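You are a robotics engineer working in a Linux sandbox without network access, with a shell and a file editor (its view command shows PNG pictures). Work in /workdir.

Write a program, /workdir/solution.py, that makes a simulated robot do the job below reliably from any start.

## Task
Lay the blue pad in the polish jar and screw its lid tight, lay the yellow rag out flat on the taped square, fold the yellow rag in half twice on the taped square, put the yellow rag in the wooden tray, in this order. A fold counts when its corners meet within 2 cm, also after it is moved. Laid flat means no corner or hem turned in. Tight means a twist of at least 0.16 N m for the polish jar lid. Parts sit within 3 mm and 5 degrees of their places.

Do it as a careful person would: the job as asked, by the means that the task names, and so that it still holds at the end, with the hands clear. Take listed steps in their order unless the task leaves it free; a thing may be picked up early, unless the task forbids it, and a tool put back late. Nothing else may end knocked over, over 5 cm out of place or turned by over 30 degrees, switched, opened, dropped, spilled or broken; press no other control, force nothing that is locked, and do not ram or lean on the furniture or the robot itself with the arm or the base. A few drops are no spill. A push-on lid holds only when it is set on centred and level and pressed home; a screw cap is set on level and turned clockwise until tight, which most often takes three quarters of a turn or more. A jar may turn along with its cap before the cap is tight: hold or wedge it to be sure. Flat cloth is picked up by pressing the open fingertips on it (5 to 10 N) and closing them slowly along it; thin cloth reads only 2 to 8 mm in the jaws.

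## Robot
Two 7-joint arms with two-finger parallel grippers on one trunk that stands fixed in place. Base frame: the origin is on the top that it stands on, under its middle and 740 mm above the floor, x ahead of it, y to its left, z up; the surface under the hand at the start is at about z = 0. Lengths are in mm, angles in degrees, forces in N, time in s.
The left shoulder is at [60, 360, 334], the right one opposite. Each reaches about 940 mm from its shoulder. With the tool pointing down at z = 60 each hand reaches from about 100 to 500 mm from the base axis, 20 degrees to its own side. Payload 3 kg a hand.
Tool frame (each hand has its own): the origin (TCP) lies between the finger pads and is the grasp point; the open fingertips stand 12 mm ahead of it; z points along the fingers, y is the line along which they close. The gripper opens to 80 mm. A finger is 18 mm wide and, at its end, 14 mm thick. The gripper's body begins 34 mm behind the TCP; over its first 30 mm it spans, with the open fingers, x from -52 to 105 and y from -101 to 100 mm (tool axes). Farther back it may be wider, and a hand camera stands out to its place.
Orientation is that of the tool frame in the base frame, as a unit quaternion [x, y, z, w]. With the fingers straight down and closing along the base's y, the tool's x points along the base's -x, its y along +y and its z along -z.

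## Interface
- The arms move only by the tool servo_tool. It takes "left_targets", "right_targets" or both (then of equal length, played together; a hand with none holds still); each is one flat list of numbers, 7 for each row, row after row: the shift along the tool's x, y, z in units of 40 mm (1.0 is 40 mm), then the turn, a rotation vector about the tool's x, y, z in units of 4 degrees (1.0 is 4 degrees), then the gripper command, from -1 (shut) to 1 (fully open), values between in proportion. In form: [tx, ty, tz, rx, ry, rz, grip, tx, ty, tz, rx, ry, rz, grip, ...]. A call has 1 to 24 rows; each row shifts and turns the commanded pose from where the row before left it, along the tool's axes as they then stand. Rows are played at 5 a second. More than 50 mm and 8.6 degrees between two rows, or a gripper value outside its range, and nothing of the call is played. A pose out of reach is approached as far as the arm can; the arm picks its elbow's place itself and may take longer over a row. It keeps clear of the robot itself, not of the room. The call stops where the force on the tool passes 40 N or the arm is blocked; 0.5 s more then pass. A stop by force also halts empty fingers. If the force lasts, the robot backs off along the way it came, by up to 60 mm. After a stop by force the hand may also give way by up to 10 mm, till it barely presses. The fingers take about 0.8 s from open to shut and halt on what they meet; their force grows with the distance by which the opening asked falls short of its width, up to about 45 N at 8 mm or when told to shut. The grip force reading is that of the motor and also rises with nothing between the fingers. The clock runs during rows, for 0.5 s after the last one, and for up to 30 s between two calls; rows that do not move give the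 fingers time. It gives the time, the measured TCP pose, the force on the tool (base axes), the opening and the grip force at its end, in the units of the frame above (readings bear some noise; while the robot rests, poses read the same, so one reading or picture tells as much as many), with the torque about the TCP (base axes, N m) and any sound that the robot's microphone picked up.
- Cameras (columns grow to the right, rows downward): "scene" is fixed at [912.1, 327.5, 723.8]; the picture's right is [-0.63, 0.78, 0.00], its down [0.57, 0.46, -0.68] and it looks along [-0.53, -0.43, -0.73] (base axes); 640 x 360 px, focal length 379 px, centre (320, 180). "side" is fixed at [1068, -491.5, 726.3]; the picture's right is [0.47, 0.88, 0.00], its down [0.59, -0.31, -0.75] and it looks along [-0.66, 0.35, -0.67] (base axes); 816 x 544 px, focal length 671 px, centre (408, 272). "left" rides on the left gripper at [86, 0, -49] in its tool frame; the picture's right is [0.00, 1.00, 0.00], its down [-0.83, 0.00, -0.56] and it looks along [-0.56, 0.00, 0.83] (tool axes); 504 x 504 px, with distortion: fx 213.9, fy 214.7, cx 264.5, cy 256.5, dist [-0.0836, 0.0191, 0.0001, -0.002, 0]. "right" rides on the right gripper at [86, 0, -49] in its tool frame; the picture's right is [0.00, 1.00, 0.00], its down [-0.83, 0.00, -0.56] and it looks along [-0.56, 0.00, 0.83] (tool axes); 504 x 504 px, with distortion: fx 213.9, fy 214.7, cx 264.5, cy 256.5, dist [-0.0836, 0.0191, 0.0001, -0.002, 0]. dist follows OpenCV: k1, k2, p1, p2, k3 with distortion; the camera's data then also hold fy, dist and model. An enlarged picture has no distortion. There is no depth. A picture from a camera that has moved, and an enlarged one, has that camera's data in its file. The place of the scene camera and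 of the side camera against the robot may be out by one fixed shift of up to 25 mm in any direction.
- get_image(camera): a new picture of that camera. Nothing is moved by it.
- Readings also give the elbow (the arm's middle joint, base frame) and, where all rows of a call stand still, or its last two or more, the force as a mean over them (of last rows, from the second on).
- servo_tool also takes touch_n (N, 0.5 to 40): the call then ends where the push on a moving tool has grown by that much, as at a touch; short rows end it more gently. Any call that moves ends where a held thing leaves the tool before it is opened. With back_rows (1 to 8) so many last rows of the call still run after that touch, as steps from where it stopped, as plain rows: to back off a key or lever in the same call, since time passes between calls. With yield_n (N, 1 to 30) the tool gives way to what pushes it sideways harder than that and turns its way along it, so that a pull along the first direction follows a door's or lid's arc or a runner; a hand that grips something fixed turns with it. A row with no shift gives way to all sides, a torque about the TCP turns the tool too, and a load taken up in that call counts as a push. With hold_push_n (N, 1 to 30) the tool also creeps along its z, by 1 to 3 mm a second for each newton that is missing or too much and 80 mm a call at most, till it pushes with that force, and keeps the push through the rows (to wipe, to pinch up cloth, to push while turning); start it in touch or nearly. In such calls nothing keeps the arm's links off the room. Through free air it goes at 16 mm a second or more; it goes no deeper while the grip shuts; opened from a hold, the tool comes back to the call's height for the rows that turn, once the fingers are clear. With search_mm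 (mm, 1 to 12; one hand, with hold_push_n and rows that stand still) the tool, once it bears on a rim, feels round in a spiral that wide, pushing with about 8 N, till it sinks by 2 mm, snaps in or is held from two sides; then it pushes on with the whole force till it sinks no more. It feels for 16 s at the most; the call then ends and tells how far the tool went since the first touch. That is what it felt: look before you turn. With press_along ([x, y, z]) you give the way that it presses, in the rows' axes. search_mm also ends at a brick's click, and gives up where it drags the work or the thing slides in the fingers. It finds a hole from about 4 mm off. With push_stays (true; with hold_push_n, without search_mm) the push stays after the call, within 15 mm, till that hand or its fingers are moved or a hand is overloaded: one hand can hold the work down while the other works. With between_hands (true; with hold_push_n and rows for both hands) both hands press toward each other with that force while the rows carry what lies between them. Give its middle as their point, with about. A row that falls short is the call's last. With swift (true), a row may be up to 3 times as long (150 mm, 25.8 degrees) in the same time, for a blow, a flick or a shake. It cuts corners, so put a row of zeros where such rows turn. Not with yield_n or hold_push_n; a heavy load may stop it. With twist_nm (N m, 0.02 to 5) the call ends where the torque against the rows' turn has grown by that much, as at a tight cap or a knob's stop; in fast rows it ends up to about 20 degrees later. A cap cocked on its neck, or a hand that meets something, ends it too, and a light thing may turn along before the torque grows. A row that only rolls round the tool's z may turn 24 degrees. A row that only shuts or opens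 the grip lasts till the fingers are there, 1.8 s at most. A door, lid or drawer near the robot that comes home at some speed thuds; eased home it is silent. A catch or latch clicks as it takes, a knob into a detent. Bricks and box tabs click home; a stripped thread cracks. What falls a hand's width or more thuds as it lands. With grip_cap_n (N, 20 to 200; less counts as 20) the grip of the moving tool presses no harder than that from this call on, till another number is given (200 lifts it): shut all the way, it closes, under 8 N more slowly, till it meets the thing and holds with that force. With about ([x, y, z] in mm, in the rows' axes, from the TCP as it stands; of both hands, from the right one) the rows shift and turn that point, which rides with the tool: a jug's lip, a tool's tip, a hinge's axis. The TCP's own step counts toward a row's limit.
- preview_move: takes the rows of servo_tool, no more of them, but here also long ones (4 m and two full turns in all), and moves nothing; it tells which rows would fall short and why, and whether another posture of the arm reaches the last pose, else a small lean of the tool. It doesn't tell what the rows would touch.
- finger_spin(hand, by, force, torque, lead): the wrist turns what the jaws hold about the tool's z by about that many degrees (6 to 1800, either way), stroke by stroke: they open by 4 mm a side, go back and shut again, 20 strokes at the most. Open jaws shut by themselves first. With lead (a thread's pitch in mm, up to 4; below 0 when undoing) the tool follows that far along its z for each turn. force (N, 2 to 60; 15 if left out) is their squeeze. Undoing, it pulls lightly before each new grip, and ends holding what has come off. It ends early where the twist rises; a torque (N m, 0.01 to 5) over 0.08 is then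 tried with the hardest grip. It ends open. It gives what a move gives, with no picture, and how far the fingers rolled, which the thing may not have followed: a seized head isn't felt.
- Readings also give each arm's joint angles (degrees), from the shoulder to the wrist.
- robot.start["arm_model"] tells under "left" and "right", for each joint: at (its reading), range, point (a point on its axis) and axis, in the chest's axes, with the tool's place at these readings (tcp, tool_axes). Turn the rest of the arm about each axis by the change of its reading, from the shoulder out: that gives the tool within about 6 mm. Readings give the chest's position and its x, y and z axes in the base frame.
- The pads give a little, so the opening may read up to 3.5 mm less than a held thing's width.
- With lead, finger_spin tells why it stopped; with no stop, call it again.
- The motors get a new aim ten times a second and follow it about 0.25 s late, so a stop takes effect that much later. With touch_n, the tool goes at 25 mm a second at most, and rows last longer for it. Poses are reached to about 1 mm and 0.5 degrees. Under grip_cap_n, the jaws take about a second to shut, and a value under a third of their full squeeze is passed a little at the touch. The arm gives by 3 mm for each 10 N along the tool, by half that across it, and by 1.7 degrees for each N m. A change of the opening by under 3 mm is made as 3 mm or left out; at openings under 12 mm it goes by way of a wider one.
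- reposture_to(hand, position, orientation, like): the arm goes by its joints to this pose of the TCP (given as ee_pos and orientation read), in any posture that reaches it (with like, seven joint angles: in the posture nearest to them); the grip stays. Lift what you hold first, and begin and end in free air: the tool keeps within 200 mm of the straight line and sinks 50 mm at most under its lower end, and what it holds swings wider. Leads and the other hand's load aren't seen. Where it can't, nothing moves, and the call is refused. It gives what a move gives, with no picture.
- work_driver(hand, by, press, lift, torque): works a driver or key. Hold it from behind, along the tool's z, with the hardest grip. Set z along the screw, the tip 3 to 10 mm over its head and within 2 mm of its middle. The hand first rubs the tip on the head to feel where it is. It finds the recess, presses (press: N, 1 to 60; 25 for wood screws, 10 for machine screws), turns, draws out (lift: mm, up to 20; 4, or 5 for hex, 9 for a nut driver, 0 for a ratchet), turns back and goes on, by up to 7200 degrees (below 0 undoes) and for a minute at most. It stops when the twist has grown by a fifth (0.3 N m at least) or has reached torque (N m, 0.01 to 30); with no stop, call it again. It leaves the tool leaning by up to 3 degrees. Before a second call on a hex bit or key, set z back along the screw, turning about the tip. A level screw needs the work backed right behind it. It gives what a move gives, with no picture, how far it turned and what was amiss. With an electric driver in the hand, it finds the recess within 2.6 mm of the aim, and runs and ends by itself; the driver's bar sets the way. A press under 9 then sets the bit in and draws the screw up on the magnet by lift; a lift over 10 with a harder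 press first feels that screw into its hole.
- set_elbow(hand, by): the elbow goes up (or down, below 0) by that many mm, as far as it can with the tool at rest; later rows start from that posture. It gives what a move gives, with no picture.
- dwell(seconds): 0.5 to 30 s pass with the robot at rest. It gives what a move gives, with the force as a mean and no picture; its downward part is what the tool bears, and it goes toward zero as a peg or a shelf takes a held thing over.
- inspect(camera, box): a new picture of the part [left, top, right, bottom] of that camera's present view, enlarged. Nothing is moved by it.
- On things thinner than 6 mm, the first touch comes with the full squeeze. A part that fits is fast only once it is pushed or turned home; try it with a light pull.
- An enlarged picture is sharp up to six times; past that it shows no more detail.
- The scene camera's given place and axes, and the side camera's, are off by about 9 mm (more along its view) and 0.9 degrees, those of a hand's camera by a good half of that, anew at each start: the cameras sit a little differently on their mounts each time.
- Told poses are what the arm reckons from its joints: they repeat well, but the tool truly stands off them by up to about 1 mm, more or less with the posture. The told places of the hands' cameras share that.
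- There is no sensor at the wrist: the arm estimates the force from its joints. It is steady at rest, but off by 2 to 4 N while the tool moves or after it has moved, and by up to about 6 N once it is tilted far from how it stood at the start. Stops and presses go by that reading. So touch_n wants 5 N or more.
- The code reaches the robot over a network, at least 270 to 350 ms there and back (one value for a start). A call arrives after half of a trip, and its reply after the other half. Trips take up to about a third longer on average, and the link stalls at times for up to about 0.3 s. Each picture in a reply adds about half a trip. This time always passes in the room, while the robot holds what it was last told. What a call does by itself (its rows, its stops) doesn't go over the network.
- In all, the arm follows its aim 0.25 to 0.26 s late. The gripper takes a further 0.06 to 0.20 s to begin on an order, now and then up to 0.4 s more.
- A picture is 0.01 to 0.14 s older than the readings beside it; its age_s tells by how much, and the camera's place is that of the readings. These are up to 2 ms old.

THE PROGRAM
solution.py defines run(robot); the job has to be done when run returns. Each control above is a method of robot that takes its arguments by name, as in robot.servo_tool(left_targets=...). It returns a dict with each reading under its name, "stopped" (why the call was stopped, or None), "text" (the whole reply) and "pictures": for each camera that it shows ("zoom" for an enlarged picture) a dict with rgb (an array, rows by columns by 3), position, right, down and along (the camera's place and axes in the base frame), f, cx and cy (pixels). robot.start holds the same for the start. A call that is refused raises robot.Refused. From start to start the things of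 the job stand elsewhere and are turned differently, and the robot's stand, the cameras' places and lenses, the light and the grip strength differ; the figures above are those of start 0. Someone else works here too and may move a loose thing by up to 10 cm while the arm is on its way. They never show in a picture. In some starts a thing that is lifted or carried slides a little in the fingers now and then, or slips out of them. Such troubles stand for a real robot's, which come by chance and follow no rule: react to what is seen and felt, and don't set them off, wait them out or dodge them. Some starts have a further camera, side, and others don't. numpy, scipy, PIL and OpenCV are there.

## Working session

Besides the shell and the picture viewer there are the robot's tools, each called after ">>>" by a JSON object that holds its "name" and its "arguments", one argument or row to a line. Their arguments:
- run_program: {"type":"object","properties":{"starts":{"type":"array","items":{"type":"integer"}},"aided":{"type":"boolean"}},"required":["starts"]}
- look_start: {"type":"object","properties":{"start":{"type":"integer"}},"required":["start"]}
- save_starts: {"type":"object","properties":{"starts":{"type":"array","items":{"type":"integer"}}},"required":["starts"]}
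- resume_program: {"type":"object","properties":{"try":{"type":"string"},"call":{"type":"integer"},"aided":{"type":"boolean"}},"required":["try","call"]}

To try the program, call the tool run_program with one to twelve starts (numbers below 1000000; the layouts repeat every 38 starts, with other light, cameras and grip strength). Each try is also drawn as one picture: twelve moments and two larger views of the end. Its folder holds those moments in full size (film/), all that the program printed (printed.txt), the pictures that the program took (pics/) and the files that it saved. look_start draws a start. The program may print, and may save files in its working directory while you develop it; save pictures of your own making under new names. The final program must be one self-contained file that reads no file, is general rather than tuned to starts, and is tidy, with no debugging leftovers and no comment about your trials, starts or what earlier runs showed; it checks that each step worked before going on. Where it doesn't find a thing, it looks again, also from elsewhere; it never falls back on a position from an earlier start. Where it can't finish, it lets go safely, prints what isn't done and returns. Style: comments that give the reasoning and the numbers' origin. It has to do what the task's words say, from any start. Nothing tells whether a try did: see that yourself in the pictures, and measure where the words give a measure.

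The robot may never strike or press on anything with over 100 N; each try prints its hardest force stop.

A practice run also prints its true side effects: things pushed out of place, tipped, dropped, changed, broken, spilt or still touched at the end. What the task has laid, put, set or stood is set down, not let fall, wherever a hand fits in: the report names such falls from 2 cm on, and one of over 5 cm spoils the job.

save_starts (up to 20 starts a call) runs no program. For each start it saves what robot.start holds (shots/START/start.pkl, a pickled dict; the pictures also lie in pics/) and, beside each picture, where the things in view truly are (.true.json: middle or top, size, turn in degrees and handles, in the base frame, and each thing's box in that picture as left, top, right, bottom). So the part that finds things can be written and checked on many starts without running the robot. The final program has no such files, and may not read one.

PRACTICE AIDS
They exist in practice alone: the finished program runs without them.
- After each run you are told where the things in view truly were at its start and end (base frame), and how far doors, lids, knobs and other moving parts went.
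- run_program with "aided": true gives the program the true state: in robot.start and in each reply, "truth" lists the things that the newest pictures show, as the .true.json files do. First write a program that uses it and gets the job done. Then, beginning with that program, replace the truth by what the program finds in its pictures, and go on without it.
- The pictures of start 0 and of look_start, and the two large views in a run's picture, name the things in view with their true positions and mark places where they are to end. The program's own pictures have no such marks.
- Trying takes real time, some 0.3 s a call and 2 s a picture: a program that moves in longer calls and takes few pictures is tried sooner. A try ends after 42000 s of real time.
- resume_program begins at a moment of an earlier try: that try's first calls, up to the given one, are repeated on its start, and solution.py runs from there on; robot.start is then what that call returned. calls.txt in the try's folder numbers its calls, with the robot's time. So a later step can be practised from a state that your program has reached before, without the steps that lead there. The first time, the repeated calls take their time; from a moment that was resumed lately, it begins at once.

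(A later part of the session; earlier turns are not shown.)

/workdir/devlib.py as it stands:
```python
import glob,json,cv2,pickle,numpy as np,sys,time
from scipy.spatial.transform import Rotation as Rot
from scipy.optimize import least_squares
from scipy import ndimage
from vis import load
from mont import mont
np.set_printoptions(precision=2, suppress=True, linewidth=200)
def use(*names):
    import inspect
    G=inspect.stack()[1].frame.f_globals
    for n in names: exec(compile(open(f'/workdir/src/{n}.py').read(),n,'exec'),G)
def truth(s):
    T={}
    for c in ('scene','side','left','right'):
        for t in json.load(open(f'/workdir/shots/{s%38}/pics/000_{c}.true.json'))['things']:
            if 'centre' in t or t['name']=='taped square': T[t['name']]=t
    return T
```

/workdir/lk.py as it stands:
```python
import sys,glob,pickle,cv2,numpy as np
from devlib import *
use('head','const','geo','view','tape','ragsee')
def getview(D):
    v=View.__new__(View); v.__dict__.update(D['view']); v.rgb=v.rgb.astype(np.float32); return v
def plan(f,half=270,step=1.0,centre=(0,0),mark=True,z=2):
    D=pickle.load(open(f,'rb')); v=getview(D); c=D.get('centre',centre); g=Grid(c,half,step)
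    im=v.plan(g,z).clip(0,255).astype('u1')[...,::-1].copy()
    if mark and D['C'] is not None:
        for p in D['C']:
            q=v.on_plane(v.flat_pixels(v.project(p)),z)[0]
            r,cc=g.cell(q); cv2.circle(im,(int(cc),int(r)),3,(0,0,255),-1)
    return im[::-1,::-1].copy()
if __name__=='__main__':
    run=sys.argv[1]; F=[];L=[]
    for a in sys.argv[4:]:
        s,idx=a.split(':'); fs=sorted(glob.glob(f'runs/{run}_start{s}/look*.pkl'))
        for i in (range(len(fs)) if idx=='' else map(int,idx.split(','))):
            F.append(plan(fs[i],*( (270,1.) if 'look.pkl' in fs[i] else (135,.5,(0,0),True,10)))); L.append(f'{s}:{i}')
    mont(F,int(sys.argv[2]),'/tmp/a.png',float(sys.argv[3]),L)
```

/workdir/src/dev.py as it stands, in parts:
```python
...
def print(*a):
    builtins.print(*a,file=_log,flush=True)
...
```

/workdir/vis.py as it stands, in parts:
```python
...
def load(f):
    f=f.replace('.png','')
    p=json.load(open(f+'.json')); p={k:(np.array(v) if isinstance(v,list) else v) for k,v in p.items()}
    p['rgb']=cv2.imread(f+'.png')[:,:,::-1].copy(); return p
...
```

```bash
cd /workdir && cat src/eyes.py src/round.py src/polish.py
```

```text
class Eyes:
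    """The hand cameras. They sit up to 2 cm off their told places, so they are first fitted
    on the tape; the fixed cameras are too far off and too often hidden to be of use."""

    # Poses (position, yaw, pitch) that show the tape from different sides and heights.
    SURVEY = ({"left": ((520, 100, 300), -20, 25), "right": ((470, -200, 300), 0, 25)},
              {"left": ((460, 60, 220), -90, 10), "right": ((480, -220, 220), 80, 10)},
              {"left": ((450, 70, 300), -160, 20), "right": ((430, -260, 300), 150, 20)})

    def __init__(self, rig):
        self.rig = rig
        views = {hand: [View(rig.robot.start["pictures"][hand])] for hand in HANDS}
        self.white = {hand: np.ones(3, np.float32) for hand in HANDS}
        for shift in ((0, 0, 0), (-30, -80, 60), (30, 80, 60)):
            for poses in self.SURVEY:
                rig.travel(**{hand: (np.add(p, shift, dtype=float), down(yaw, pitch), 80)
                              for hand, (p, yaw, pitch) in poses.items()})
                for hand in HANDS:
                    views[hand].append(View(rig.robot.get_image(camera=hand)["pictures"][hand]))
                    views[hand][-1].rgb /= self.white[hand]
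            for hand in HANDS:
                tint = np.median([table_colour(view) for view in views[hand]], axis=0).astype(np.float32)
                self.white[hand] *= tint
                for view in views[hand]:
                    view.rgb /= tint
            square = find_square(views["left"] + views["right"])
            if square:
                self.mounts, square, errors = calibrate(views, square)
                # A good fit has some 700 marks on the tape, half of them within 0.2 mm.
                if len(errors) > 250 and np.median(np.abs(errors)) < 0.6:
                    break
        else:
            raise Unfinished("the taped square can't be found")
        self.lenses = {hand: views[hand][-1] for hand in HANDS}
        for hand, lens in self.lenses.items():  # from here on in the tool's frame
            lens.pos, lens.axes = (lens.pos - rig.pos(hand)) @ rig.axes(hand), rig.axes(hand).T @ lens.axes
        rig.work_in(Frame(square.centre, square.yaw))

    def view(self, hand, box=None):
        if box is None:
            reply = self.rig.robot.get_image(camera=hand)
            picture = reply["pictures"][hand]
        else:
            reply = self.rig.robot.inspect(camera=hand, box=[int(x) for x in box])
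            picture = reply["pictures"]["zoom"]
        self.reply = reply  #dev
        view = View(picture, self.mounts[hand], self.rig.frame)
        view.rgb /= self.white[hand]
        return view

    def close_view(self, hand, point, half):
        """An enlarged picture of what lies within `half` of a point."""
        lens, local = self.lenses[hand], (point - self.rig.pos(hand)) @ self.rig.axes(hand)
        pixel, reach = lens.project(local), half * lens.focal[0] / length(local - lens.pos)
        return self.view(hand, np.clip([*(pixel - reach), *(pixel + reach)], 0, 503))


def warmth(colours):
    """1 for the jar's brown, its label and its wax; 0 for the top and the board."""
    return np.clip((-blueness(colours) - 0.04) / 0.08, 0, 1)


def greenness(colours):
    red, green, blue = np.moveaxis(colours, -1, 0)
    return (green - np.maximum(red, blue)) / (red + green + blue + 15)


def darkness(colours):
    """1 for the lid's black. The board in shadow is as dark, but green."""
    red, green, blue = np.moveaxis(colours, -1, 0)
    total = colours.sum(-1) + 15
    dark = np.clip(np.log(0.75 * np.percentile(total, 70) / total) / 0.5, 0, 1) * (total > 15)
    return dark * np.clip(1.5 - (np.abs(green - red) + np.abs(green - blue)) / total / 0.08, 0, 1)


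def padness(colours):
    return np.clip((blueness(colours) - 0.05) / 0.12, 0, 1)


# A round thing: its radius and height, how to tell its colour, the band (radii) in which that
# colour shows from above, and the circles that show as edges. A circle is (radius, height,
# side); it shows on the camera's side (1), on the far side (-1) or all round (0).
Kind = namedtuple("Kind", "name radius height colour band circles")
JAR = Kind("jar", 26, 51, warmth, (0, 24),
           ((19.5, 51, 0), (22.3, 49.5, -1), (26, 32.5, 1), (26, 5.5, 1), (26, 0.5, 1)))
LID = Kind("lid", 27, 14, darkness, (0, 25), ((26.5, 12.7, -1), (25, 14, 1), (26.5, 0, 1)))
PAD = Kind("pad", 17, 16, padness, (0, 16), ((16.7, 14.5, -1), (15.3, 16, 1), (16.7, 0.5, 1)))


def spots(view, kind, grid, z):
    """Likely places of a thing in a picture from above, best first."""
    like = kind.colour(view.plan(grid, z)).astype(np.float32)
    reach = int((kind.radius + 14) / grid.step)
    radii = np.hypot(*np.indices((2 * reach + 1,) * 2) - reach) * grid.step
    inside = (radii >= kind.band[0]) & (radii <= kind.band[1])
    outside = (radii > kind.radius + 5) & (radii < kind.radius + 13)
    score = cv2.filter2D(like, -1, (inside / inside.sum() - outside / outside.sum()).astype(np.float32))
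    score = np.pad(cv2.GaussianBlur(score, (0, 0), 2)[reach:-reach, reach:-reach], reach)
    peaks = np.argwhere((score == ndimage.maximum_filter(score, 2 * reach)) & (score > 0.3))
    return [at(grid.place(p), z) for p in sorted(peaks, key=lambda p: -score[tuple(p)])]


def find_board(view, grid):
    """What shows of the green board (230 by 80 mm) as a Box, or None."""
    green = cv2.GaussianBlur(greenness(view.plan(grid, BOARD_TOP)), (0, 0), 1.5) > 0.012
    labels, count = ndimage.label(ndimage.binary_opening(green, iterations=3))
    if not count:
        return None
    cells = np.argwhere(labels == 1 + np.bincount(labels.ravel())[1:].argmax())
    middle, size, yaw = cv2.minAreaRect(grid.place(cells).astype(np.float32))
    return Box(middle, np.array(size) / 2, yaw) if 120 < max(size) < 260 else None


def share(view, colour, centre, radii):
    """How much of a level ring between two radii shows this colour."""
    points = Grid(centre, radii[1]).points(centre[2])
    off = np.linalg.norm(points - centre, axis=-1)
    return float(colour(view.sample(points))[(off >= radii[0]) & (off <= radii[1])].mean())


class Edges:
    """Colour edges of a picture at several blurs, as a tensor that gives their strength
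    across any direction. The logarithm makes them the same in light and in shadow."""

    BLURS = (12, 6, 3, 1.5)

    def __init__(self, view):
        self.view, self.tensors = view, {}
        log = np.log(view.rgb + 12)
        log += 1.5 * (log - log.mean(axis=-1, keepdims=True))  # shadows have no hue edge
        for blur in self.BLURS:
            soft = cv2.GaussianBlur(log, (0, 0), blur) * blur
            y, x = np.gradient(soft, axis=(0, 1))
            self.tensors[blur] = np.dstack([(x * x).sum(-1), (x * y).sum(-1), (y * y).sum(-1)])

    def support(self, kind, poses, blur=BLURS[-1]):
        """For each pose (middle of the top, lean in x and y), how well its circles lie on
        edges, from 0 to 1."""
        axis = np.column_stack([poses[:, 3:], np.ones(len(poses))])
        axis /= np.linalg.norm(axis, axis=1, keepdims=True)
        side = np.cross(axis, self.view.pos - poses[:, :3])
        side /= np.linalg.norm(side, axis=1, keepdims=True)
        toward = np.cross(side, axis)
        strengths = []
        for radius, height, part in kind.circles:
            ring = heading(np.linspace(*{1: (-72, 72, 20), -1: (80, 280, 28), 0: (0, 351, 40)}[part]))
            pixels = self.view.project((poses[:, :3] - (kind.height - height) * axis)[:, None] + radius * (
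                ring[:, :1] * toward[:, None] + ring[:, 1:] * side[:, None])).astype(np.float32)
            x, y = np.moveaxis(np.gradient(pixels, axis=1), -1, 0)
            xx, xy, yy = np.moveaxis(cv2.remap(self.tensors[blur], pixels[..., 0], pixels[..., 1],
                                               cv2.INTER_LINEAR), -1, 0)
            energy = np.maximum(xx * y * y - 2 * xy * x * y + yy * x * x, 0)
            strengths.append(np.sqrt(energy / (x * x + y * y + 1e-6)))
        strengths = np.concatenate(strengths, axis=1)
        return (strengths / (strengths + 0.1)).mean(axis=1)


class Thing:
    """Where a round thing is, fitted to the edges in one or more pictures by a random
    search that narrows as the blur is taken off."""

    def __init__(self, kind, views, top):
        edges = [Edges(view) for view in views]
        random = np.random.default_rng(0)
        found = []
        for leaning in (0.05, 0.3):  # once as if it stood level, once as if it leant on something
            mean, covariance = np.r_[top, 0, 0], np.diag(np.square([4, 4, 6, leaning, leaning]))
            for blur in np.repeat(Edges.BLURS, 5):
                poses = random.multivariate_normal(mean, covariance, 600)
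                best = poses[np.argsort(-sum(e.support(kind, poses, blur) for e in edges))[:50]]
                covariance = 0.25 * covariance + (best - mean).T @ (best - mean) / len(best)
                mean = best.mean(axis=0)
            found.append(([float(e.support(kind, mean[None])[0]) for e in edges], mean))
        fits, self.pose = max(found, key=lambda f: sum(f[0]))
        self.kind, self.views, self.fit = kind, views, min(fits)
        self.top, self.axis = self.pose[:3], unit([*self.pose[3:], 1])
        self.tilt = float(np.degrees(np.arccos(self.axis[2])))


class Polish:
    """The pad, the jar and its lid: the left hand's work, in the frame of the taped square."""

    # Camera places and yaws for a look from above; the first shows the bench's left part.
    LOOKOUTS = (((20, 320), 0), ((-70, 380), -50), ((20, 140), 20), ((60, 330), -150))
    # How far under a thing's top the fingertips go, the opening asked for, and the least opening
    # that shows a hold. The pad is soft: 10 mm of squeeze holds it with about 6 N.
    GRIPS = {JAR: (27, 0, 47), LID: (11, 0, 47), PAD: (8, 24, 24.6)}
    # The least support of a fit. The jar's edges give 0.5 or more, the others' 0.3, the bare bench 0.25 at most.
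    FOUND = {JAR: 0.38, LID: 0.26, PAD: 0.26}
    START_YAW = 55  # a clockwise stroke begins at this end of the wrist's range

    def __init__(self, rig, eyes):
        self.rig, self.eyes = rig, eyes
        self.places = {JAR: [], PAD: [], LID: []}
        self.board = Box(self.LOOKOUTS[0][0], 0, 0)

    def do(self):
        """Looks at the jar and does what it needs next, so that whatever failed is done again."""
        for _ in range(10):
            jar = self.find(JAR)
            # A jar on the board's edge would tip under the lid, one by the tape be hit later.
            if jar.tilt > 6 or jar.top[1] < 255:
                if self.take(jar):
                    self.set_down(JAR)
            elif not self.has_pad(jar):
                self.lay_pad(jar)
            elif self.close(jar):
                return
        raise Unfinished("the pad or the lid would not stay in place")

    def overlook(self, xy, yaw):
        axes, grid = down(yaw, 18), Grid(xy, 270, 1.5)
        self.rig.travel(left=(at(xy, 350) - axes @ self.eyes.lenses["left"].pos, axes))
        view = self.eyes.view("left")
        keep(self, "over", [view])  #dev
        for kind in self.places:
            # Half of the board's height serves for a thing on it as for one beside it.
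            self.places[kind] = [place for place in spots(view, kind, grid, BOARD_TOP / 2 + kind.height)
                                 if self.rig.reaches("left", place[:2])]
        self.board = find_board(view, grid) or self.board

    def examine(self, kind, top):
        """Fits a thing to pictures from all round it, in which the camera's errors cancel."""
        rig = self.rig
        yaws = sorted(self.START_YAW - 90 * np.arange(4), reverse=rig.yaw("left") > -80)
        rig.travel(left=(at(top, max(top[2] + 72, 105)), down(rig.yaw("left"))))
        views = []
        for yaw in yaws:
            rig.roll("left", rig.yaw("left") - yaw)
            views.append(self.eyes.close_view("left", top - UP * kind.height / 2, 55))
        thing = Thing(kind, views, top)
        keep(self, kind.name, views, thing, top)  #dev
        if kind is PAD and min(share(view, padness, thing.top, (0, 10)) for view in views) < 0.5:
            print("   not blue", [round(share(view, padness, thing.top, (0, 10)), 2) for view in views])  #dev
            return None  # the jar's mouth has much the same edges
        return thing if thing.fit > self.FOUND[kind] and thing.tilt < 40 else None

    def find(self, kind):
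        """Tries where the thing was last seen, then looks over the bench from several places."""
        for lookout in (None, *self.LOOKOUTS):
            if lookout:
                self.overlook(*lookout)
            for place in self.places[kind][:2 if lookout else 1]:
                thing = self.examine(kind, place)
                if thing:
                    self.places[kind] = [thing.top]
                    return thing
        raise Unfinished("the %s can't be found" % kind.name)

    def still_there(self, thing):
        """A last look, since someone may have moved it; a shift of 3 mm halves the support."""
        view = self.eyes.close_view("left", thing.top - UP * thing.kind.height / 2, 55)
        support = Edges(view).support(thing.kind, thing.pose[None])[0]
        print("   last look %s %.2f of %.2f" % (thing.kind.name, support, thing.fit))  #dev
        return support > 0.7 * thing.fit

    @staticmethod
    def has_pad(jar):
        """Blue fills the mouth from every side, and none shows over the rim."""
        mouth = jar.top - 2 * UP
        return all(share(view, padness, mouth, (0, 12)) > 0.7 and share(view, padness, mouth, (22, 28)) < 0.1
                   for view in jar.views)

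    def holds(self, kind):
        return self.GRIPS[kind][2] < self.rig.width("left") < 2 * kind.radius + 4

    def grip_axes(self, thing, tcp, opening):
        """Axes for a grip along the thing's axis, at the yaw that best keeps the fingers and the
        gripper's body off what lies around."""
        lean = turn(np.cross(UP, thing.axis), thing.tilt)
        ground = Grid(tcp, 130, 4).points().reshape(-1, 3)
        ground[self.board.inset(ground) > -2, 2] = BOARD_TOP
        around = np.concatenate([ground] + [Grid(places[0], kind.radius, 3).points(places[0][2]).reshape(-1, 3)
                                            for kind, places in self.places.items()
                                            if places and kind is not thing.kind])

        def cost(yaw):
            x, y, z = ((around - tcp) @ lean @ down(yaw)).T
            fingers = (np.abs(x) < 13) & (np.abs(np.abs(y) - opening / 2 - 8) < 13) & (z < TIPS + 1)
            body = (x > -55) & (x < 108) & (np.abs(y) < 103) & (z < -31)
            # On a leaning thing the camera goes to the high side and the jaws lie level.
            askew = thing.tilt * abs(wrap(yaw - bearing(thing.axis)))
            return 50 * fingers.sum() + 10 * body.sum() + askew / 10 + abs(yaw - self.rig.yaw("left")) / 5

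        return lean @ down(min(np.arange(-250, 51, 5), key=cost))

    def take(self, thing):
        """Picks a thing up and holds it level. False, with empty jaws, if that fails."""
        rig = self.rig
        depth, squeeze, _ = self.GRIPS[thing.kind]
        opening = 2 * thing.kind.radius + 18
        tcp = thing.top + thing.axis * (TIPS - depth)
        axes, above = self.grip_axes(thing, tcp, opening), tcp + 50 * thing.axis
        if not (rig.follow([dict(left=(at(above, rig.aim["left"][0][2]), axes, opening)), dict(left=(above,))])
                and self.still_there(thing)):
            return False
        if (rig.move(left=(tcp + (depth + 8) * thing.axis,), step=20)
                and rig.follow([dict(left=(tcp,), step=5)], touch_n=10)):
            rig.move(left=(None, None, squeeze))
        state(self, "gripped", False)  #dev
        gripped = self.holds(thing.kind)
        if not gripped:
            rig.move(left=(None, None, opening))
        rig.follow([dict(left=(tcp + 15 * thing.axis,), step=8), dict(left=(at(tcp, 105), down(rig.yaw("left"))))])
        return gripped and self.holds(thing.kind)

    def set_down(self, kind):
        """Stands what the hand holds on the nearest free part of the board."""
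        rig = self.rig
        places = Grid(self.board.middle, 120, 4).points().reshape(-1, 3)
        room = np.minimum(self.board.inset(places) - 30, places[:, 1] - 280)
        for other, seen_at in self.places.items():
            if seen_at and other is not kind:
                room = np.minimum(room, np.linalg.norm((places - seen_at[0])[:, :2], axis=1) - 70)
        way = np.linalg.norm((places - rig.pos("left"))[:, :2], axis=1)
        place = places[np.argmin(way - 20 * np.minimum(room, 0))]
        grip = kind.height - self.GRIPS[kind][0] + TIPS
        rig.follow([dict(left=(at(place, rig.aim["left"][0][2]),)),
                    dict(left=(at(place, BOARD_TOP + grip + 8),), step=20)])
        rig.lower("left", grip - 4)
        rig.release("left", 2 * kind.radius + 18)
        rig.move(left=(at(place, 120),), step=25)
        self.places[kind] = [at(place, BOARD_TOP + kind.height)]

    def carry(self, kind, jar):
        """Brings a thing over the jar. Returns the jar as it stands then, or None."""
        rig = self.rig
        if not self.take(self.find(kind)):
            return None
        above = jar.top + 72 * UP
        rig.follow([dict(left=(at(rig.pos("left"), above[2]),)), dict(left=(above,))])
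        rig.roll("left", rig.yaw("left") - self.START_YAW)
        if not self.still_there(jar):
            jar = self.find(JAR)
            rig.move(left=(jar.top + 72 * UP,))
            rig.roll("left", rig.yaw("left") - self.START_YAW)
        if not self.holds(kind):
            return None
        return jar if jar.tilt <= 6 else self.set_down(kind)

    def lay_pad(self, jar):
        """The fingers don't fit into the mouth, so they stop 2 mm over the rim, with the pad's
        lower part in it and a few mm left to sink."""
        rig = self.rig
        jar = self.carry(PAD, jar)
        if not jar:
            return
        rig.move(left=(jar.top + 26 * UP,), step=25)
        for _ in range(4):
            rig.follow([dict(left=(jar.top + (TIPS + 2) * UP,), step=4)], touch_n=10)
            rig.follow([dict(left=(None, None, self.GRIPS[PAD][1])), dict(left=(None, None, 42), rest=2),
                        dict(left=(jar.top + 34 * UP,), step=10)])
            # The soft pad can cling to a finger. It is then lowered and let go once more.
            blue = share(self.eyes.view("left"), padness, rig.pos("left") - 8 * UP, (0, 8))
            print("  cling %.2f" % blue)  #dev
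            if blue < 0.3:
                break
            rig.move(left=(None, None, 2 * PAD.radius - 1))
        rig.move(left=(jar.top + 72 * UP,), step=20)
        self.places[PAD] = [jar.top]

    def close(self, jar):
        """Sets the lid on and screws it down. Its top stands 13 mm over the jar's where it rests
        on the rim, 8 mm on the start of the thread and 2.5 mm when it is home."""
        rig = self.rig
        jar = self.carry(LID, jar)
        if not jar:
            return False
        rig.follow([dict(left=(jar.top + 24 * UP,), step=25), dict(left=(jar.top + 17 * UP,), step=4),
                    dict(left=(jar.top + 10.5 * UP,), step=1.5, rest=3)])
        state(self, "set on %.1f" % (rig.pos("left")[2] - jar.top[2]))  #dev
        if rig.pos("left")[2] > jar.top[2] + 12:
            rig.play({"left": [(*rig.aim["left"], 0)] * 3}, hold_push_n=10, search_mm=4)
            rig.sync(["left"])
            state(self, "searched")  #dev
        if rig.pos("left")[2] > jar.top[2] + 12:  # still on the rim, so it is gripped anew
            rig.move(left=(at(rig.pos("left"), 105),), step=15)
            self.set_down(LID)
            return False
        place = rig.pos("left")
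        for attempt in range(3):
            lid = self.lid_on(jar, self.screw(place, jar.top[2], regrip=attempt > 0))
            if lid and lid.top[2] < jar.top[2] + 6 and lid.tilt < 5:
                lid = self.lid_on(jar, self.tighten(lid.top))
                if lid and lid.top[2] < jar.top[2] + 4.2 and lid.tilt < 5:
                    return True
            if not lid:
                return False
            if lid.top[2] > jar.top[2] + 10 or lid.tilt > 7:
                break
            place = lid.top
        if self.take(lid):
            self.set_down(LID)
        return False

    def lid_on(self, jar, place):
        """The lid, if it still covers the jar, which may have slid along with the hand to this place."""
        self.places[JAR], self.places[LID] = [at(place, jar.top[2])], [at(place, jar.top[2] + 5)]
        lid = self.examine(LID, self.places[LID][0])
        if lid: print("  LID height %.1f tilt %.1f" % (lid.top[2] - jar.top[2], lid.tilt))  #dev
        return lid if lid and all(share(view, padness, lid.top, (0, 20)) < 0.1 for view in lid.views) else None

    def screw(self, place, jar_top, regrip):
        """The thread takes 450 degrees, which two strokes of the wrist cover. No second hand fits
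        beside this one to hold the jar, so it is wedged between lid and board."""
        rig = self.rig
        for push in (20, 12):
            if regrip:
                rig.roll("left", rig.yaw("left") - self.START_YAW)
                rig.follow([dict(left=(at(place, max(place[2], jar_top + 4.5)), down(self.START_YAW), 66),
                                 step=15, rest=1), dict(left=(None, None, 0))])
            if not self.holds(LID):
                break
            rig.roll("left", 305, 13, hold_push_n=push, twist_nm=0.45)
            state(self, "stroke")  #dev
            rig.release("left", 66)
            place, regrip = rig.pos("left"), True
        rig.follow([dict(left=(None, None, 66)), dict(left=(at(place, jar_top + 75),), step=20)])
        return place

    def tighten(self, top):
        """Wedged with 30 N, the jar turns along only at about 0.27 N m. Jaws would slide down the
        lid under that push, so this last stroke is made with the fingertips standing on it."""
        rig = self.rig
        rig.roll("left", rig.yaw("left") - self.START_YAW)
        rig.follow([dict(left=(top + (TIPS + 15) * UP, down(self.START_YAW), 24), step=20),
                    dict(left=(top + (TIPS + 3) * UP,), step=4)])
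        rig.play({"left": [(*rig.aim["left"], 24)] * 4}, hold_push_n=30)
        rig.sync(["left"])
        state(self, "pressed")  #dev
        rig.roll("left", 240, 10, hold_push_n=30)
        state(self, "tightened", True)  #dev
        rig.sync(["left"])
        place = rig.pos("left")
        rig.follow([dict(left=(place + 15 * UP,), step=8), dict(left=(top + 72 * UP, None, 66), step=20)])
        return place
```

```bash
cd /workdir && cat src/ragsee.py src/dev4.py src/m36.py; ls runs | tail -30; cat runs/051_start153/log.txt | cut -c1-200
```

```text
def yellowness(colours):
    """The rag reads 0.14; the top, the tape, the wood and the green board read about 0. Bright
    light washes the yellow out, so the brightness counts only up to 150 a channel."""
    red, green, blue = np.moveaxis(colours, -1, 0)
    return np.minimum(2 * green - red - blue, (red - blue) / 2) / (np.minimum(red + green + blue, 450) + 15)


def woodiness(colours):
    """1 for the tray's brown, 0 for the grey top, the tape and the rag."""
    return np.clip((-blueness(colours) - 0.08) / 0.08, 0, 1) * (yellowness(colours) < 0.06)


Tip = namedtuple("Tip", "place inward angle")


class Outline:
    """The rag's outline in a picture from above, on a grid of 1 mm."""

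    def __init__(self, view, grid, z=2.0):
        yellow = cv2.GaussianBlur(yellowness(view.plan(grid, z)), (0, 0), 1.0)
        # The edge lies at about half the rag's value; the core keeps stray specks out.
        core = ndimage.binary_opening(yellow > 0.075, iterations=2)
        mask = (yellow > 0.055) & ndimage.binary_dilation(core, iterations=12)
        contours, _ = cv2.findContours(mask.astype(np.uint8), cv2.RETR_EXTERNAL, cv2.CHAIN_APPROX_NONE)
        contour = max(contours, key=cv2.contourArea, default=np.zeros((1, 1, 2), np.int32))
        self.mask = cv2.drawContours(np.zeros(grid.shape, np.uint8), [contour], 0, 1, -1)
        self.grid, self.points = grid, grid.place(contour[:, 0, ::-1])
        self.area = float(self.mask.sum())
        self.centre = grid.place(np.argwhere(self.mask).mean(axis=0))
        self.yaw = wrap(4 * cv2.minAreaRect(self.points.astype(np.float32))[2]) / 4
        # Counter-clockwise: far left, near left, near right, far right. Sides 0 to 3 (left, near,
        # right, far) each run from the corner of that number.
        diagonals = heading(self.yaw + np.array([45, 135, 225, 315]))
        self.corners = self.points[(self.points @ diagonals.T).argmax(axis=0)]
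        # Where lines fitted to the sides meet, a curled or blurred corner would lie if it were flat.
        lines = [self.line(side) for side in range(4)]
        meets = np.array([np.cross(lines[side - 1], lines[side]) for side in range(4)])
        if np.abs(meets[:, 2]).min() > 0.9:
            self.corners = meets[:, :2] / meets[:, 2:]
        self.sides = np.linalg.norm(np.roll(self.corners, -1, axis=0) - self.corners, axis=1)

    def edge(self, a, b, share=0.8):
        """The outline's points by the middle part of the line from a to b, and how far inside it they lie."""
        along, offsets = unit(b - a), self.points - (a + b) / 2
        depths = offsets @ across(along)
        near = (np.abs(offsets @ along) < share * length(b - a) / 2) & (np.abs(depths) < 70)
        return (self.points[near], depths[near]) if near.sum() > 1 else (np.array([a, b]), np.zeros(2))

    def line(self, side):
        points, _ = self.edge(self.corners[side], self.corners[(side + 1) % 4])
        way, point = cv2.fitLine(points.astype(np.float32), cv2.DIST_L1, 0, 0.01, 0.01).reshape(2, 2)
        return np.r_[across(way), -across(way) @ point]

    def strays(self):
        """How far the outline strays from its four straight sides."""
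        corners = self.corners.astype(np.float32)
        return max(abs(cv2.pointPolygonTest(corners, point, True)) for point in self.points[::2].tolist())

    def misfit(self, size):
        """By how many mm it differs from a rectangle of this size (along x and y)."""
        return max(np.abs(self.sides - np.tile(size, 2)).max(), self.strays())

    def middle(self, side, inset=0.0):
        """The middle of a side, moved in by `inset`, and the way inward."""
        a, b = self.corners[side], self.corners[(side + 1) % 4]
        inward = across(unit(b - a))
        return (a + b) / 2 + (np.median(self.edge(a, b, 0.15)[1]) + inset) * inward, inward

    def tips(self):
        """Where the outline comes to a point: (place, way inward, angle). The angle is the
        share of a disc around the point that the rag covers."""
        radius = 30
        offsets = np.indices((2 * radius + 1,) * 2) - radius
        disc = (np.hypot(*offsets) <= radius).astype(np.float32)
        rows, columns = np.round(self.grid.cell(self.points)).astype(int).T
        cover, x, y = (cv2.filter2D(self.mask.astype(np.float32), -1, kernel)[rows, columns]
                       for kernel in (disc, *(disc * offsets).astype(np.float32)))
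        angles = 360 * cover / disc.sum()
        found = []
        for i in np.argsort(angles):
            if angles[i] < 150 and all(length(self.points[i] - tip.place) > 40 for tip in found):
                found.append(Tip(self.points[i], unit([x[i], y[i]]), float(angles[i])))
        return found


def sharpest_line(view, grid, z):
    """The contrast of the strongest fine line (under 1 mm wide, some 15 mm long) on the rag, leaving
    out 14 mm along its outline, where the layers' edges lie."""
    plan = view.plan(grid, z)
    rag = ndimage.binary_fill_holes(cv2.GaussianBlur(yellowness(plan), (0, 0), 2) > 0.06)
    inside = ndimage.binary_erosion(rag, np.ones((3, 3)), int(14 / grid.step))
    bright = np.log(plan.sum(-1) + 15)
    offsets = np.moveaxis(np.indices((61, 61)) - 30, 0, -1) * grid.step
    sharpest = 0.0
    for angle in range(0, 180, 10):
        along, beside = np.moveaxis(offsets @ heading([angle, angle + 90]).T, -1, 0)
        narrow, wide = (np.exp(-(along / 6) ** 2 / 2 - (beside / width) ** 2 / 2) for width in (0.3, 0.6))
        lines = cv2.filter2D(bright, -1, (narrow / narrow.sum() - wide / wide.sum()).astype(np.float32))
        sharpest = max(sharpest, float(np.abs(lines * inside).max()))
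    return sharpest


def find_tray(view, around):
    """The tray's rim as a Box, or None: the square with wood just inside its edge and none
    just outside. The fit is 1 when that holds all round; blur leaves about 0.8 of it."""
    grid = Grid(around, 360, 2)
    wood = woodiness(view.plan(grid, TRAY_RIM)).astype(np.float32)
    offsets = np.moveaxis(np.indices((141, 141)) - 70, 0, -1) * grid.step
    best = (0.55, None)
    for yaw in np.arange(-45, 45, 1.5):
        out = np.abs(offsets @ heading([yaw, yaw + 90]).T).max(axis=-1) - TRAY_SIDE / 2
        inside, outside = (out > -10) & (out < 0), (out > 0) & (out < 10)
        fit = cv2.filter2D(wood, -1, (inside / inside.sum() - outside / outside.sum()).astype(np.float32))
        if fit.max() > best[0]:
            best = (fit.max(), Box(grid.place(np.unravel_index(fit.argmax(), fit.shape)), TRAY_SIDE / 2, yaw))
    return best[1]


VAR.update(tmax=800)
def state(job,tag,look=False,_s=state): _s(job,tag,look)
def seen(job,o,view,u=np.array([1.,0])):
    C,t=TC(job,False); C=order(job,C)
    save('look',view,C=C,t=t,centre=o.grid.place(np.array(o.grid.shape)/2))
    print('SEEN t%d'%job.rig.now['time'],lst(o.sides),'s%d'%o.strays(),'A%.1f'%(o.area/1e3),'|',describe(C,t,u) if t else '')
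def keep(job,tag,views,thing=None,top=None):
    if thing:
        t=true_things(job,job.eyes.reply).get(tag); c=thing.top-thing.axis*thing.kind.height/2
        print('SAW t%d'%job.rig.now['time'],tag,f1(thing.top),'t%.0f fit %.2f'%(thing.tilt,thing.fit),*(('err',f1(c-t[0]),'t%d'%t[2]) if t else ()))
def side_seen(job,view,o,hand,gaps):
    C,t=TC(job,False); save('side'+hand,view,C=C,t=t,centre=(0,0),corners=o.corners)
    if hand=='right': print('  gaps',lst(gaps),'z',lst([C[np.linalg.norm(C[:,:2]-c,axis=1).argmin(),2] for c in o.corners]) if t else '')
_run=run
def mock_run(robot):
    g=Rig(robot); e=Eyes(g)
    r=Rag(g,e,at((0,300),63)); r.tray=Box((30,-350),120,5); globals()['find_tray']=lambda *a:Box((30,-350),120,5)
    o=r.look(); r.open_up(o); r.shake_out(o,True); r.draw_to_middle(o); r.fold_first(o); r.fold_second(o); w=g.width; g.width=lambda h:5; r.put_away(o); r.is_plain(o.centre,4); VAR['tmax']=500
    r.do(); g.clear(); print('END')
def run(robot):
    if 'mock' in os.getcwd(): return mock_run(robot)
    setup(); print('VAR',*['%s=%s'%x for x in VAR.items()])
    _run(robot)
def setup(): pass
VAR.update(tmax=900)
049_start130
049_start131
049_start132
049_start133
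049_start134
049_start135
050_start136
050_start137
050_start138
050_start146
050_start147
050_start148
050_start151
050_start152
050_start154
050_start161
050_start163
050_start164
051_start139
051_start140
051_start153
051_start155
051_start156
051_start157
051_start158
051_start163
051_start184
051_start185
051_start199
051_start202
VAR tmax=900
SAW t30 jar [-53.6,330.6,62.7] t2 fit 0.55 err [-0.6,-1.2,-0.8] t0
SAW t42 pad [151.5,314.6,21.0] t21 fit 0.25 err [-2.6,-0.9,-1.4] t31
SAW t57 pad [151.6,314.7,20.8] t21 fit 0.25 err [-2.8,-0.8,-1.7] t31
SAW t67 pad [196.9,160.7,13.8] t61 fit 0.23 err [34.2,-157.3,-5.1] t31
   not blue [0.82, 0.83, 0.46, 0.43]
SAW t84 pad [151.2,315.3,20.8] t18 fit 0.26 err [-2.9,-0.7,-1.8] t31
SAW t96 pad [-188.2,205.3,6.9] t67 fit 0.25 err [-344.1,-120.0,-11.2] t31
SAW t111 pad [159.1,317.2,23.1] t29 fit 0.41 err [-0.5,-1.3,1.1] t31
   last look pad 0.43 of 0.41
  gripped t125 [161.1,318.1,26.7] F[1,0,1] M-0.10 w24.2 g9 
SAW t139 jar [-54.3,330.9,62.8] t3 fit 0.56 err [-1.1,-0.8,-0.7] t0
SAW t151 pad [151.9,284.3,-0.3] t76 fit 0.18 err [-60.1,-93.4,-10.3] t0
   not blue [0.0, 0.0, 0.0, 0.0]
SAW t166 pad [205.5,371.8,15.9] t6 fit 0.44 err [-0.6,-0.4,-0.1] t0
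   last look pad 0.39 of 0.44
  gripped t176 [205.6,371.7,20.2] F[1,0,1] M-0.02 w25.4 g6 
   last look jar 0.60 of 0.56
  cling 0.00
SAW t198 jar [-55.0,330.1,63.5] t2 fit 0.58 err [-1.0,-0.3,0.0] t0
SAW t209 lid [125.3,245.0,21.0] t14 fit 0.42 err [-0.3,-0.6,-0.7] t18
   last look lid 0.46 of 0.42
  gripped t221 [125.5,244.9,21.5] F[1,-1,1] M-0.04 w52.1 g39 
   last look jar 0.67 of 0.58
  set on 10.1 t232 [-54.7,329.8,73.6] F[1,1,1] M-0.12 w52.1 g39 
  stroke t239 [-53.5,328.9,67.8] F[0,2,20] M-0.14 w52.1 g39 
  stroke t255 [-53.9,328.4,65.9] F[3,-2,13] M-0.05 w52.8 g39 
SAW t268 lid [-55.0,329.4,65.9] t2 fit 0.42 err [-0.7,-0.1,-1.1] t0
  LID height 2.4 tilt 1.8
  pressed t273 [-53.6,329.0,78.2] F[-4,3,28] M-0.08 w24.2 g0 
  tightened t279 [-51.4,327.8,78.1] F[0,0,28] M0.08 w24.2 g0 jar[-50,328,37] y129 t0 pad[-2,0,16] y-32 t0 lid[0,0,22] y-34 t0
SAW t290 lid [-54.9,331.1,66.0] t2 fit 0.42 err [-0.4,0.8,-1.0] t0
  LID height 2.5 tilt 1.6
JAR DONE t290
SEEN t312 [224,174,248,105] s49 A34.1 | C [[99,-28],[66,53],[16,97],[-146,-86]] top 62 0.29
  STEP open_up stalls 0 ext 149
  cost 67
  grips [4,95,-164] [-137,-76,49]
   pinch z12.8 w2.9 w2.4
  taut 293 F2 w2.9 2.4 > 2.9 2.4
    repost l [29,-32,-18,154,-11,57,-40] [11,-30,0,154,0,57,-49]
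SEEN t353 [356,303,375,334] s15 A116.7 | F [340,320,375,333] z[1,1,29,1] mid[-9,-4] top 29 0.95
  STEP open_up stalls 0 ext 194
  cost 38
  grips [-184,-147,39] [166,-163,133]
   pinch z12.8 w0.0 w1.9
   pinch z12.1 w0.0
   pinch z11.4 w2.4
  taut 342 F4 w2.4 1.9 > 2.4 1.9
    repost l [24,-31,-13,153,-8,58,-43] [11,-30,0,154,0,57,-49]
SEEN t413 [325,361,336,374] s7 A121.9 | F [332,366,329,373] z[1,1,1,2] mid[-13,30] top 7 0.98
  STEP open_up stalls 0 ext 237
  cost 32
  grips [122,225,-130] [-183,181,-34]
    cut 428 stopped in row 15 (right hand): the force on the tool passed its limit at 40 N (the readings are from after the stop); the commanded pose is now the m [21,39,5,112,-8,30,-98] [53,27,4,141,
   pinch z13.6 w0.0 w1.9
   pinch z12.1 w1.7
  taut 321 F3 w1.9 1.4 > 1.9 1.2
    repost l [27,-32,-16,153,-10,58,-41] [11,-30,0,154,0,57,-49]
    repost r [42,9,3,106,-21,88,-40] [25,10,22,105,-23,90,-38]
SEEN t474 [370,332,372,334] s5 A124.0 | F [370,329,377,332] z[1,1,1,1] mid[4,-4] top 7 1.00
  gaps [-6,-4,-4,-4,-6,-9,-8,-8] z [1,1,1,1]
  STEP fold_first stalls 0 ext 198
   pinch z12.8 w2.4 w2.6
  w1 52
    repost r [53,9,-9,105,-20,88,-41] [25,10,22,105,-23,90,-38]
SEEN t518 [374,170,369,166] s4 A63.0 | H far[7,-7] near[2,-11] top 15
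  STEP fold_second stalls 0 ext 188
   pinch z12.8 w2.9
  G w2.9 4.8
    repost l [-98,67,120,149,-53,84,-5] [11,-30,0,154,0,57,-49]
SEEN t564 [193,172,189,171] s5 A33.0 | Q u[7,0,-3,0] v[-12,0,-8,-18] max 18 z[1,3,8,6] top 18
  line 0.008
  STEP put_away stalls 0 ext 109
   pinch z14.3 w6.0
  scoop w6.0
SEEN t594 [172,189,170,195] s4 A33.2 | Q u[4,0,0,0] v[-7,0,-7,-12] max 14 z[7,8,14,15] top 26
  TRAY inset 7 misfit 6.0
  line 0.007
RAG DONE t594
```

```bash
cd /workdir && cat t_pair2.py; cat lv.py; cat runs/051_start140/log.txt | cut -c1-170 | sed -n '/JAR DONE/,$p'; ls runs/051_start153 runs/051_start153/* | head -60
```

```text
import glob,sys,itertools
from lk import *
use('rig','rag')
class G(Rig):
    def __init__(s,sq): s.frame=Frame(sq,0)
for a in sys.argv[2:]:
    s,idx=a.split(':'); n=int(s)%38; r=Rag(G((430 if n in(11,12,33) else 480,-190 if n in (9,32,37) else -140)),None,np.array([0,320,60.])); r.tray=Box((20,-355),120,0)
    for i in idx.split(','):
        D=pickle.load(open(f'runs/{sys.argv[1]}_start{s}/look{i}_look.pkl','rb')); o=Outline(getview(D),Grid((0,0),330)); T=o.tips()
        print(s,i,[(np.round(t.place).astype(int).tolist(),int(t.angle),int(np.linalg.norm(D['C'][:,:2]-t.place,axis=1).min())) for t in T])
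        for (i,l),(j,q) in itertools.permutations(enumerate(T),2):
            g={hand:(tip.place+12*tip.inward,wrap(bearing(tip.inward),YAW_MIDDLE[hand]),58) for hand,tip in zip(HANDS,(l,q))}
            ap=l.place-q.place
            if length(ap)>250 and (ap[1]>-50): print('   ',i,j,'len %d bent %d'%(length(ap),np.abs(o.edge(l.place,q.place)[1]).max()),'over',(o.centre-l.place)@across(ap)>0,'can',r.can_spread(g),[r.can_pinch(h,*x) for h,x in g.items()],ap.round())
# lv.py run start:first:count ... : the looks of a run as one picture
import glob,sys
from lk import *
F=[];L=[]
for a in sys.argv[2:]:
    s,i,n=a.split(':'); fs=sorted(glob.glob(f'runs/{sys.argv[1]}_start{s}/look*_look.pkl'))[int(i):][:int(n)]
    F+=[plan(f,290,1.2) for f in fs]; L+=[s+':'+f[-11:-9] for f in fs]
mont(F,7,'/tmp/a.png',.5,L)
JAR DONE t203
SEEN t220 [223,112,242,123] s60 A33.9 | C [[99,-27],[65,53],[15,97],[-146,-87]] top 62 0.29
  STEP open_up stalls 0 ext 152
  cost 69
  grips [4,95,-166] [-137,-75,52]
   pinch z12.8 w2.7 w2.2
  taut 307 F3 w2.7 2.2 > 2.7 2.2
    repost l [33,-33,-21,154,-13,58,-38] [12,-30,-1,154,0,56,-49]
SEEN t260 [352,324,366,332] s12 A118.2 | F [354,326,373,330] z[1,3,16,1] mid[-11,-2] top 18 0.96
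  STEP open_up stalls 0 ext 189
  cost 31
  grips [-182,-149,35] [166,-157,140]
   pinch z12.8 w0.0 w2.0
   pinch z12.1 w0.0
   pinch z11.4 w2.4
  taut 349 F2 w2.4 1.9 > 2.4 1.9
SEEN t314 [332,363,331,376] s6 A123.0 | F [336,370,329,375] z[1,1,1,1] mid[-13,25] top 7 0.99
  STEP open_up stalls 0 ext 233
  cost 29
  grips [127,220,-131] [-184,179,-30]
   pinch z12.8 w0.0 w1.9
    cut 342 stopped in row 17 (left hand): the force on the tool passed its limit at 40 N (the readings are from after the stop); the commanded pose is now the me [28,40,
   pinch z12.9 w0.0
   pinch z11.4 w0.0
SEEN t364 [327,361,337,362] s10 A120.0 | F [328,346,333,358] z[1,12,1,1] mid[-11,19] top 17 0.96
  STEP open_up stalls 1 ext 218
  cost 21
  grips [-151,-162,57] [157,-131,143]
   pinch z12.8 w1.9 w1.9
  taut 332 F3 w1.5 1.7 > 1.5 1.7
    repost l [45,-36,-33,153,-22,60,-31] [12,-30,-1,154,0,56,-49]
SEEN t405 [371,335,371,331] s5 A124.3 | F [377,331,377,338] z[1,1,1,3] mid[3,-14] top 5 1.00
  gaps [-4,-8,-6,-11,-7,-5,-6,-9] z [1,1,3,1]
  STEP fold_first stalls 2 ext 200
   pinch z12.8 w2.4 w2.6
  w1 52
    repost r [52,9,-8,105,-20,88,-41] [22,10,25,104,-24,90,-38]
SEEN t443 [372,166,369,169] s4 A62.7 | H far[0,-2] near[2,0] top 13
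  STEP fold_second stalls 0 ext 187
   pinch z12.8 w3.6
  G w3.6 5.3
    repost l [-96,69,119,148,-55,86,-4] [12,-30,-1,154,0,56,-49]
SEEN t487 [193,167,190,171] s4 A32.7 | Q u[12,0,-4,0] v[-7,0,-3,-2] max 16 z[3,2,5,11] top 19
  line 0.006
  STEP put_away stalls 0 ext 109
   pinch z14.3 w6.5
  scoop w6.5
SEEN t518 [172,191,171,197] s3 A33.5 | Q u[7,0,-2,0] v[-6,0,-2,3] max 13 z[10,9,13,17] top 24
  TRAY inset 8 misfit 7.8
  line 0.007
RAG DONE t518
runs/051_start153/calls.txt
runs/051_start153/film.png
runs/051_start153/log.txt
runs/051_start153/look00_look.pkl
runs/051_start153/look01_look.pkl
runs/051_start153/look02_look.pkl
runs/051_start153/look03_look.pkl
runs/051_start153/look04_sideleft.pkl
runs/051_start153/look05_sideright.pkl
runs/051_start153/look06_look.pkl
runs/051_start153/look07_look.pkl
runs/051_start153/look08_close.pkl
runs/051_start153/look09_look.pkl
runs/051_start153/look10_close.pkl
runs/051_start153/printed.txt
runs/051_start153/solution.py

runs/051_start153:
calls.txt
film
film.png
log.txt
look00_look.pkl
look01_look.pkl
look02_look.pkl
look03_look.pkl
look04_sideleft.pkl
look05_sideright.pkl
look06_look.pkl
look07_look.pkl
look08_close.pkl
look09_look.pkl
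look10_close.pkl
pics
printed.txt
solution.py

runs/051_start153/film:
00_0s.png
01_26s.png
02_60s.png
03_89s.png
04_119s.png
05_149s.png
06_197s.png
07_245s.png
08_304s.png
09_379s.png
10_506s.png
11_597s.png

runs/051_start153/pics:
000_left.json
000_left.png
000_right.json
000_right.png
000_scene.json
000_scene.png
000_side.json
000_side.png
```

```bash
cd /workdir && ls shots | head -50 | tr '\n' ' '; python - <<'E'
import json,glob
f=sorted(glob.glob('shots/1/pics/*.true.json'))[0]
d=json.load(open(f)); print(json.dumps(d)[:2500])
E
```

```text
0 1 10 11 12 13 14 15 16 17 18 19 2 20 21 22 23 24 25 26 27 28 29 3 30 31 32 33 34 35 36 37 4 5 6 7 8 9 {"time_s": 0.0, "things": [{"name": "polish jar", "centre": [427.0, 193.0, 38.0], "size": [52.0, 52.0, 51.0], "yaw": 164.0, "tilt": 0, "foot_top_z": [12.0, 63.0], "box": [283, 92, 325, 136]}, {"name": "blue polish pad", "centre": [635.0, 179.0, 15.0], "size": [34.0, 33.0, 16.0], "yaw": 50.0, "tilt": 31, "foot_top_z": [-4.0, 35.0], "box": [277, 228, 295, 242]}, {"name": "polish jar lid", "centre": [605.0, 108.0, 15.0], "size": [54.0, 54.0, 14.0], "yaw": 114.0, "tilt": 18, "foot_top_z": [-2.0, 32.0], "box": [236, 208, 264, 234]}, {"name": "yellow rag", "centre": [472.0, -135.0, 19.0], "corners": [[549.0, -74.0, 19.0], [348.0, -94.0, 1.0], [334.0, -226.0, 2.0], [575.0, -198.0, 15.0]], "top_z": 62.0, "own_corners": [[579.0, -167.0, 1.0], [546.0, -86.0, 1.0], [496.0, -42.0, 24.0], [334.0, -226.0, 2.0]], "lies_open": 0.29, "box": [-7, 28, 168, 212]}, {"name": "taped square", "top": [480.0, -140.0, 0.0], "size": [416.0, 408.0], "yaw": 90.0}, {"name": "wooden tray", "top": [479.0, -508.0, 6.0], "size": [224.0, 224.0], "yaw": 102.0}, {"name": "polish board", "centre": [504.0, 171.0, 6.0], "size": [230.0, 80.0, 12.0], "yaw": 164.0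, "tilt": 0, "foot_top_z": [0.0, 12.0], "box": [249, 79, 337, 229]}, {"name": "wooden tray", "centre": [479.0, -508.0, 20.0], "size": [240.0, 240.0, 40.0], "yaw": 102.0, "tilt": 0, "foot_top_z": [0.0, 40.0], "box": [-2, 185, 18, 215]}]}
```

```bash
cd /workdir && python - <<'E'
import json,glob,numpy as np
for n in range(38):
    T={}
    for f in sorted(glob.glob(f'shots/{n}/pics/*.true.json')):
        for t in json.load(open(f))['things']: T.setdefault(t['name'],t)
    sq=np.array(T['taped square']['top'][:2]); b=T['polish board']; c=np.array(b['centre'][:2])-sq; a=np.radians(b['yaw'])
    u=np.array([np.cos(a),np.sin(a)]); v=np.array([-u[1],u[0]])
    C=np.array([c+i*115*u+j*40*v for i in(-1,1) for j in(-1,1)]); k=C[:,1].argmin()
    print(n,sq,c,'yaw %d'%((b['yaw']+90)%180-90),'low corner',C[k].round(),'jar',np.array(T['polish jar']['centre'][:2])-sq)
E
ls runs/*/*over* 2>/dev/null | wc -l; ls runs/*/*over* | sed 's/_start.*//' | sort | uniq -c; cat lk.py
```

```text
0 [ 480. -140.] [ 62. 303.] yaw -19 low corner [158. 228.] jar [-13. 328.]
1 [ 480. -140.] [ 24. 311.] yaw -16 low corner [124. 241.] jar [-53. 333.]
2 [ 480. -140.] [ 61. 306.] yaw -6 low corner [171. 254.] jar [-19. 315.]
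3 [ 480. -140.] [ 50. 299.] yaw -6 low corner [160. 247.] jar [-29. 307.]
4 [ 480. -140.] [ 24. 317.] yaw -7 low corner [133. 263.] jar [-56. 327.]
5 [ 480. -140.] [ 57. 297.] yaw -16 low corner [157. 227.] jar [-20. 320.]
6 [ 480. -140.] [ 61. 311.] yaw 17 low corner [-37. 239.] jar [-15. 288.]
7 [ 480. -140.] [ 33. 318.] yaw 0 low corner [148. 278.] jar [-47. 319.]
8 [ 480. -140.] [ 26. 321.] yaw -7 low corner [135. 267.] jar [-53. 331.]
9 [ 480. -190.] [ 81. 306.] yaw -14 low corner [183. 239.] jar [  3. 326.]
10 [ 480. -140.] [103. 315.] yaw 5 low corner [ -8. 265.] jar [ 23. 308.]
11 [ 430. -140.] [ 97. 301.] yaw -7 low corner [206. 247.] jar [ 17. 310.]
12 [ 430. -140.] [ 75. 315.] yaw -14 low corner [177. 248.] jar [ -3. 334.]
13 [ 480. -140.] [ 54. 323.] yaw -17 low corner [152. 251.] jar [149. 234.]
14 [ 480. -140.] [ 46. 306.] yaw -8 low corner [154. 250.] jar [-34. 316.]
15 [ 480. -140.] [ 38. 330.] yaw -2 low corner [152. 286.] jar [-42. 333.]
16 [ 480. -140.] [ 77. 293.] yaw -4 low corner [189. 245.] jar [ -3. 298.]
17 [ 480. -140.] [ 67. 305.] yaw 16 low corner [-33. 235.] jar [-10. 283.]
18 [ 480. -140.] [ 82. 288.] yaw -2 low corner [196. 244.] jar [  2. 291.]
19 [ 480. -140.] [ 82. 309.] yaw -4 low corner [194. 261.] jar [  2. 314.]
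20 [ 480. -140.] [ 24. 314.] yaw -9 low corner [131. 257.] jar [-55. 326.]
21 [ 480. -140.] [ 42. 312.] yaw -10 low corner [148. 253.] jar [-37. 327.]
22 [ 480. -140.] [ 58. 301.] yaw -2 low corner [172. 257.] jar [-22. 305.]
23 [ 480. -140.] [ 58. 310.] yaw -5 low corner [169. 260.] jar [-22. 317.]
24 [ 480. -140.] [ 43. 310.] yaw -10 low corner [149. 251.] jar [-36. 324.]
25 [ 480. -140.] [ 70. 300.] yaw -4 low corner [182. 252.] jar [ -9. 306.]
26 [ 480. -140.] [ 60. 290.] yaw 0 low corner [175. 250.] jar [-20. 290.]
27 [ 480. -140.] [ 82. 296.] yaw -4 low corner [194. 248.] jar [  2. 301.]
28 [ 480. -140.] [ 51. 301.] yaw -14 low corner [153. 234.] jar [-27. 320.]
29 [ 480. -140.] [ 34. 304.] yaw -10 low corner [140. 245.] jar [-45. 319.]
30 [ 480. -140.] [ 48. 293.] yaw -5 low corner [159. 243.] jar [-32. 300.]
31 [ 480. -140.] [ 62. 299.] yaw -2 low corner [176. 255.] jar [-18. 301.]
32 [ 480. -190.] [ 95. 318.] yaw -3 low corner [208. 272.] jar [ 15. 323.]
33 [ 430. -140.] [105. 292.] yaw -6 low corner [215. 240.] jar [ 25. 300.]
34 [ 480. -140.] [ 65. 295.] yaw 1 low corner [-49. 253.] jar [-15. 293.]
35 [ 480. -140.] [ 68. 287.] yaw -5 low corner [179. 237.] jar [-12. 294.]
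36 [ 480. -140.] [ 43. 298.] yaw -7 low corner [152. 244.] jar [-36. 308.]
37 [ 480. -190.] [ 85. 298.] yaw -3 low corner [198. 252.] jar [  5. 303.]
26
     13 runs/036
     13 runs/037
import sys,glob,pickle,cv2,numpy as np
from devlib import *
use('head','const','geo','view','tape','ragsee')
def getview(D):
    v=View.__new__(View); v.__dict__.update(D['view']); v.rgb=v.rgb.astype(np.float32); return v
def plan(f,half=270,step=1.0,centre=(0,0),mark=True,z=2):
    D=pickle.load(open(f,'rb')); v=getview(D); c=D.get('centre',centre); g=Grid(c,half,step)
    im=v.plan(g,z).clip(0,255).astype('u1')[...,::-1].copy()
    if mark and D['C'] is not None:
        for p in D['C']:
            q=v.on_plane(v.flat_pixels(v.project(p)),z)[0]
            r,cc=g.cell(q); cv2.circle(im,(int(cc),int(r)),3,(0,0,255),-1)
    return im[::-1,::-1].copy()
if __name__=='__main__':
    run=sys.argv[1]; F=[];L=[]
    for a in sys.argv[4:]:
        s,idx=a.split(':'); fs=sorted(glob.glob(f'runs/{run}_start{s}/look*.pkl'))
        for i in (range(len(fs)) if idx=='' else map(int,idx.split(','))):
            F.append(plan(fs[i],*( (270,1.) if 'look.pkl' in fs[i] else (135,.5,(0,0),True,10)))); L.append(f'{s}:{i}')
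    mont(F,int(sys.argv[2]),'/tmp/a.png',float(sys.argv[3]),L)
```

```bash
cd /workdir && python lv.py 051 153:1:4 140:1:4
```

```text
(no output)
```

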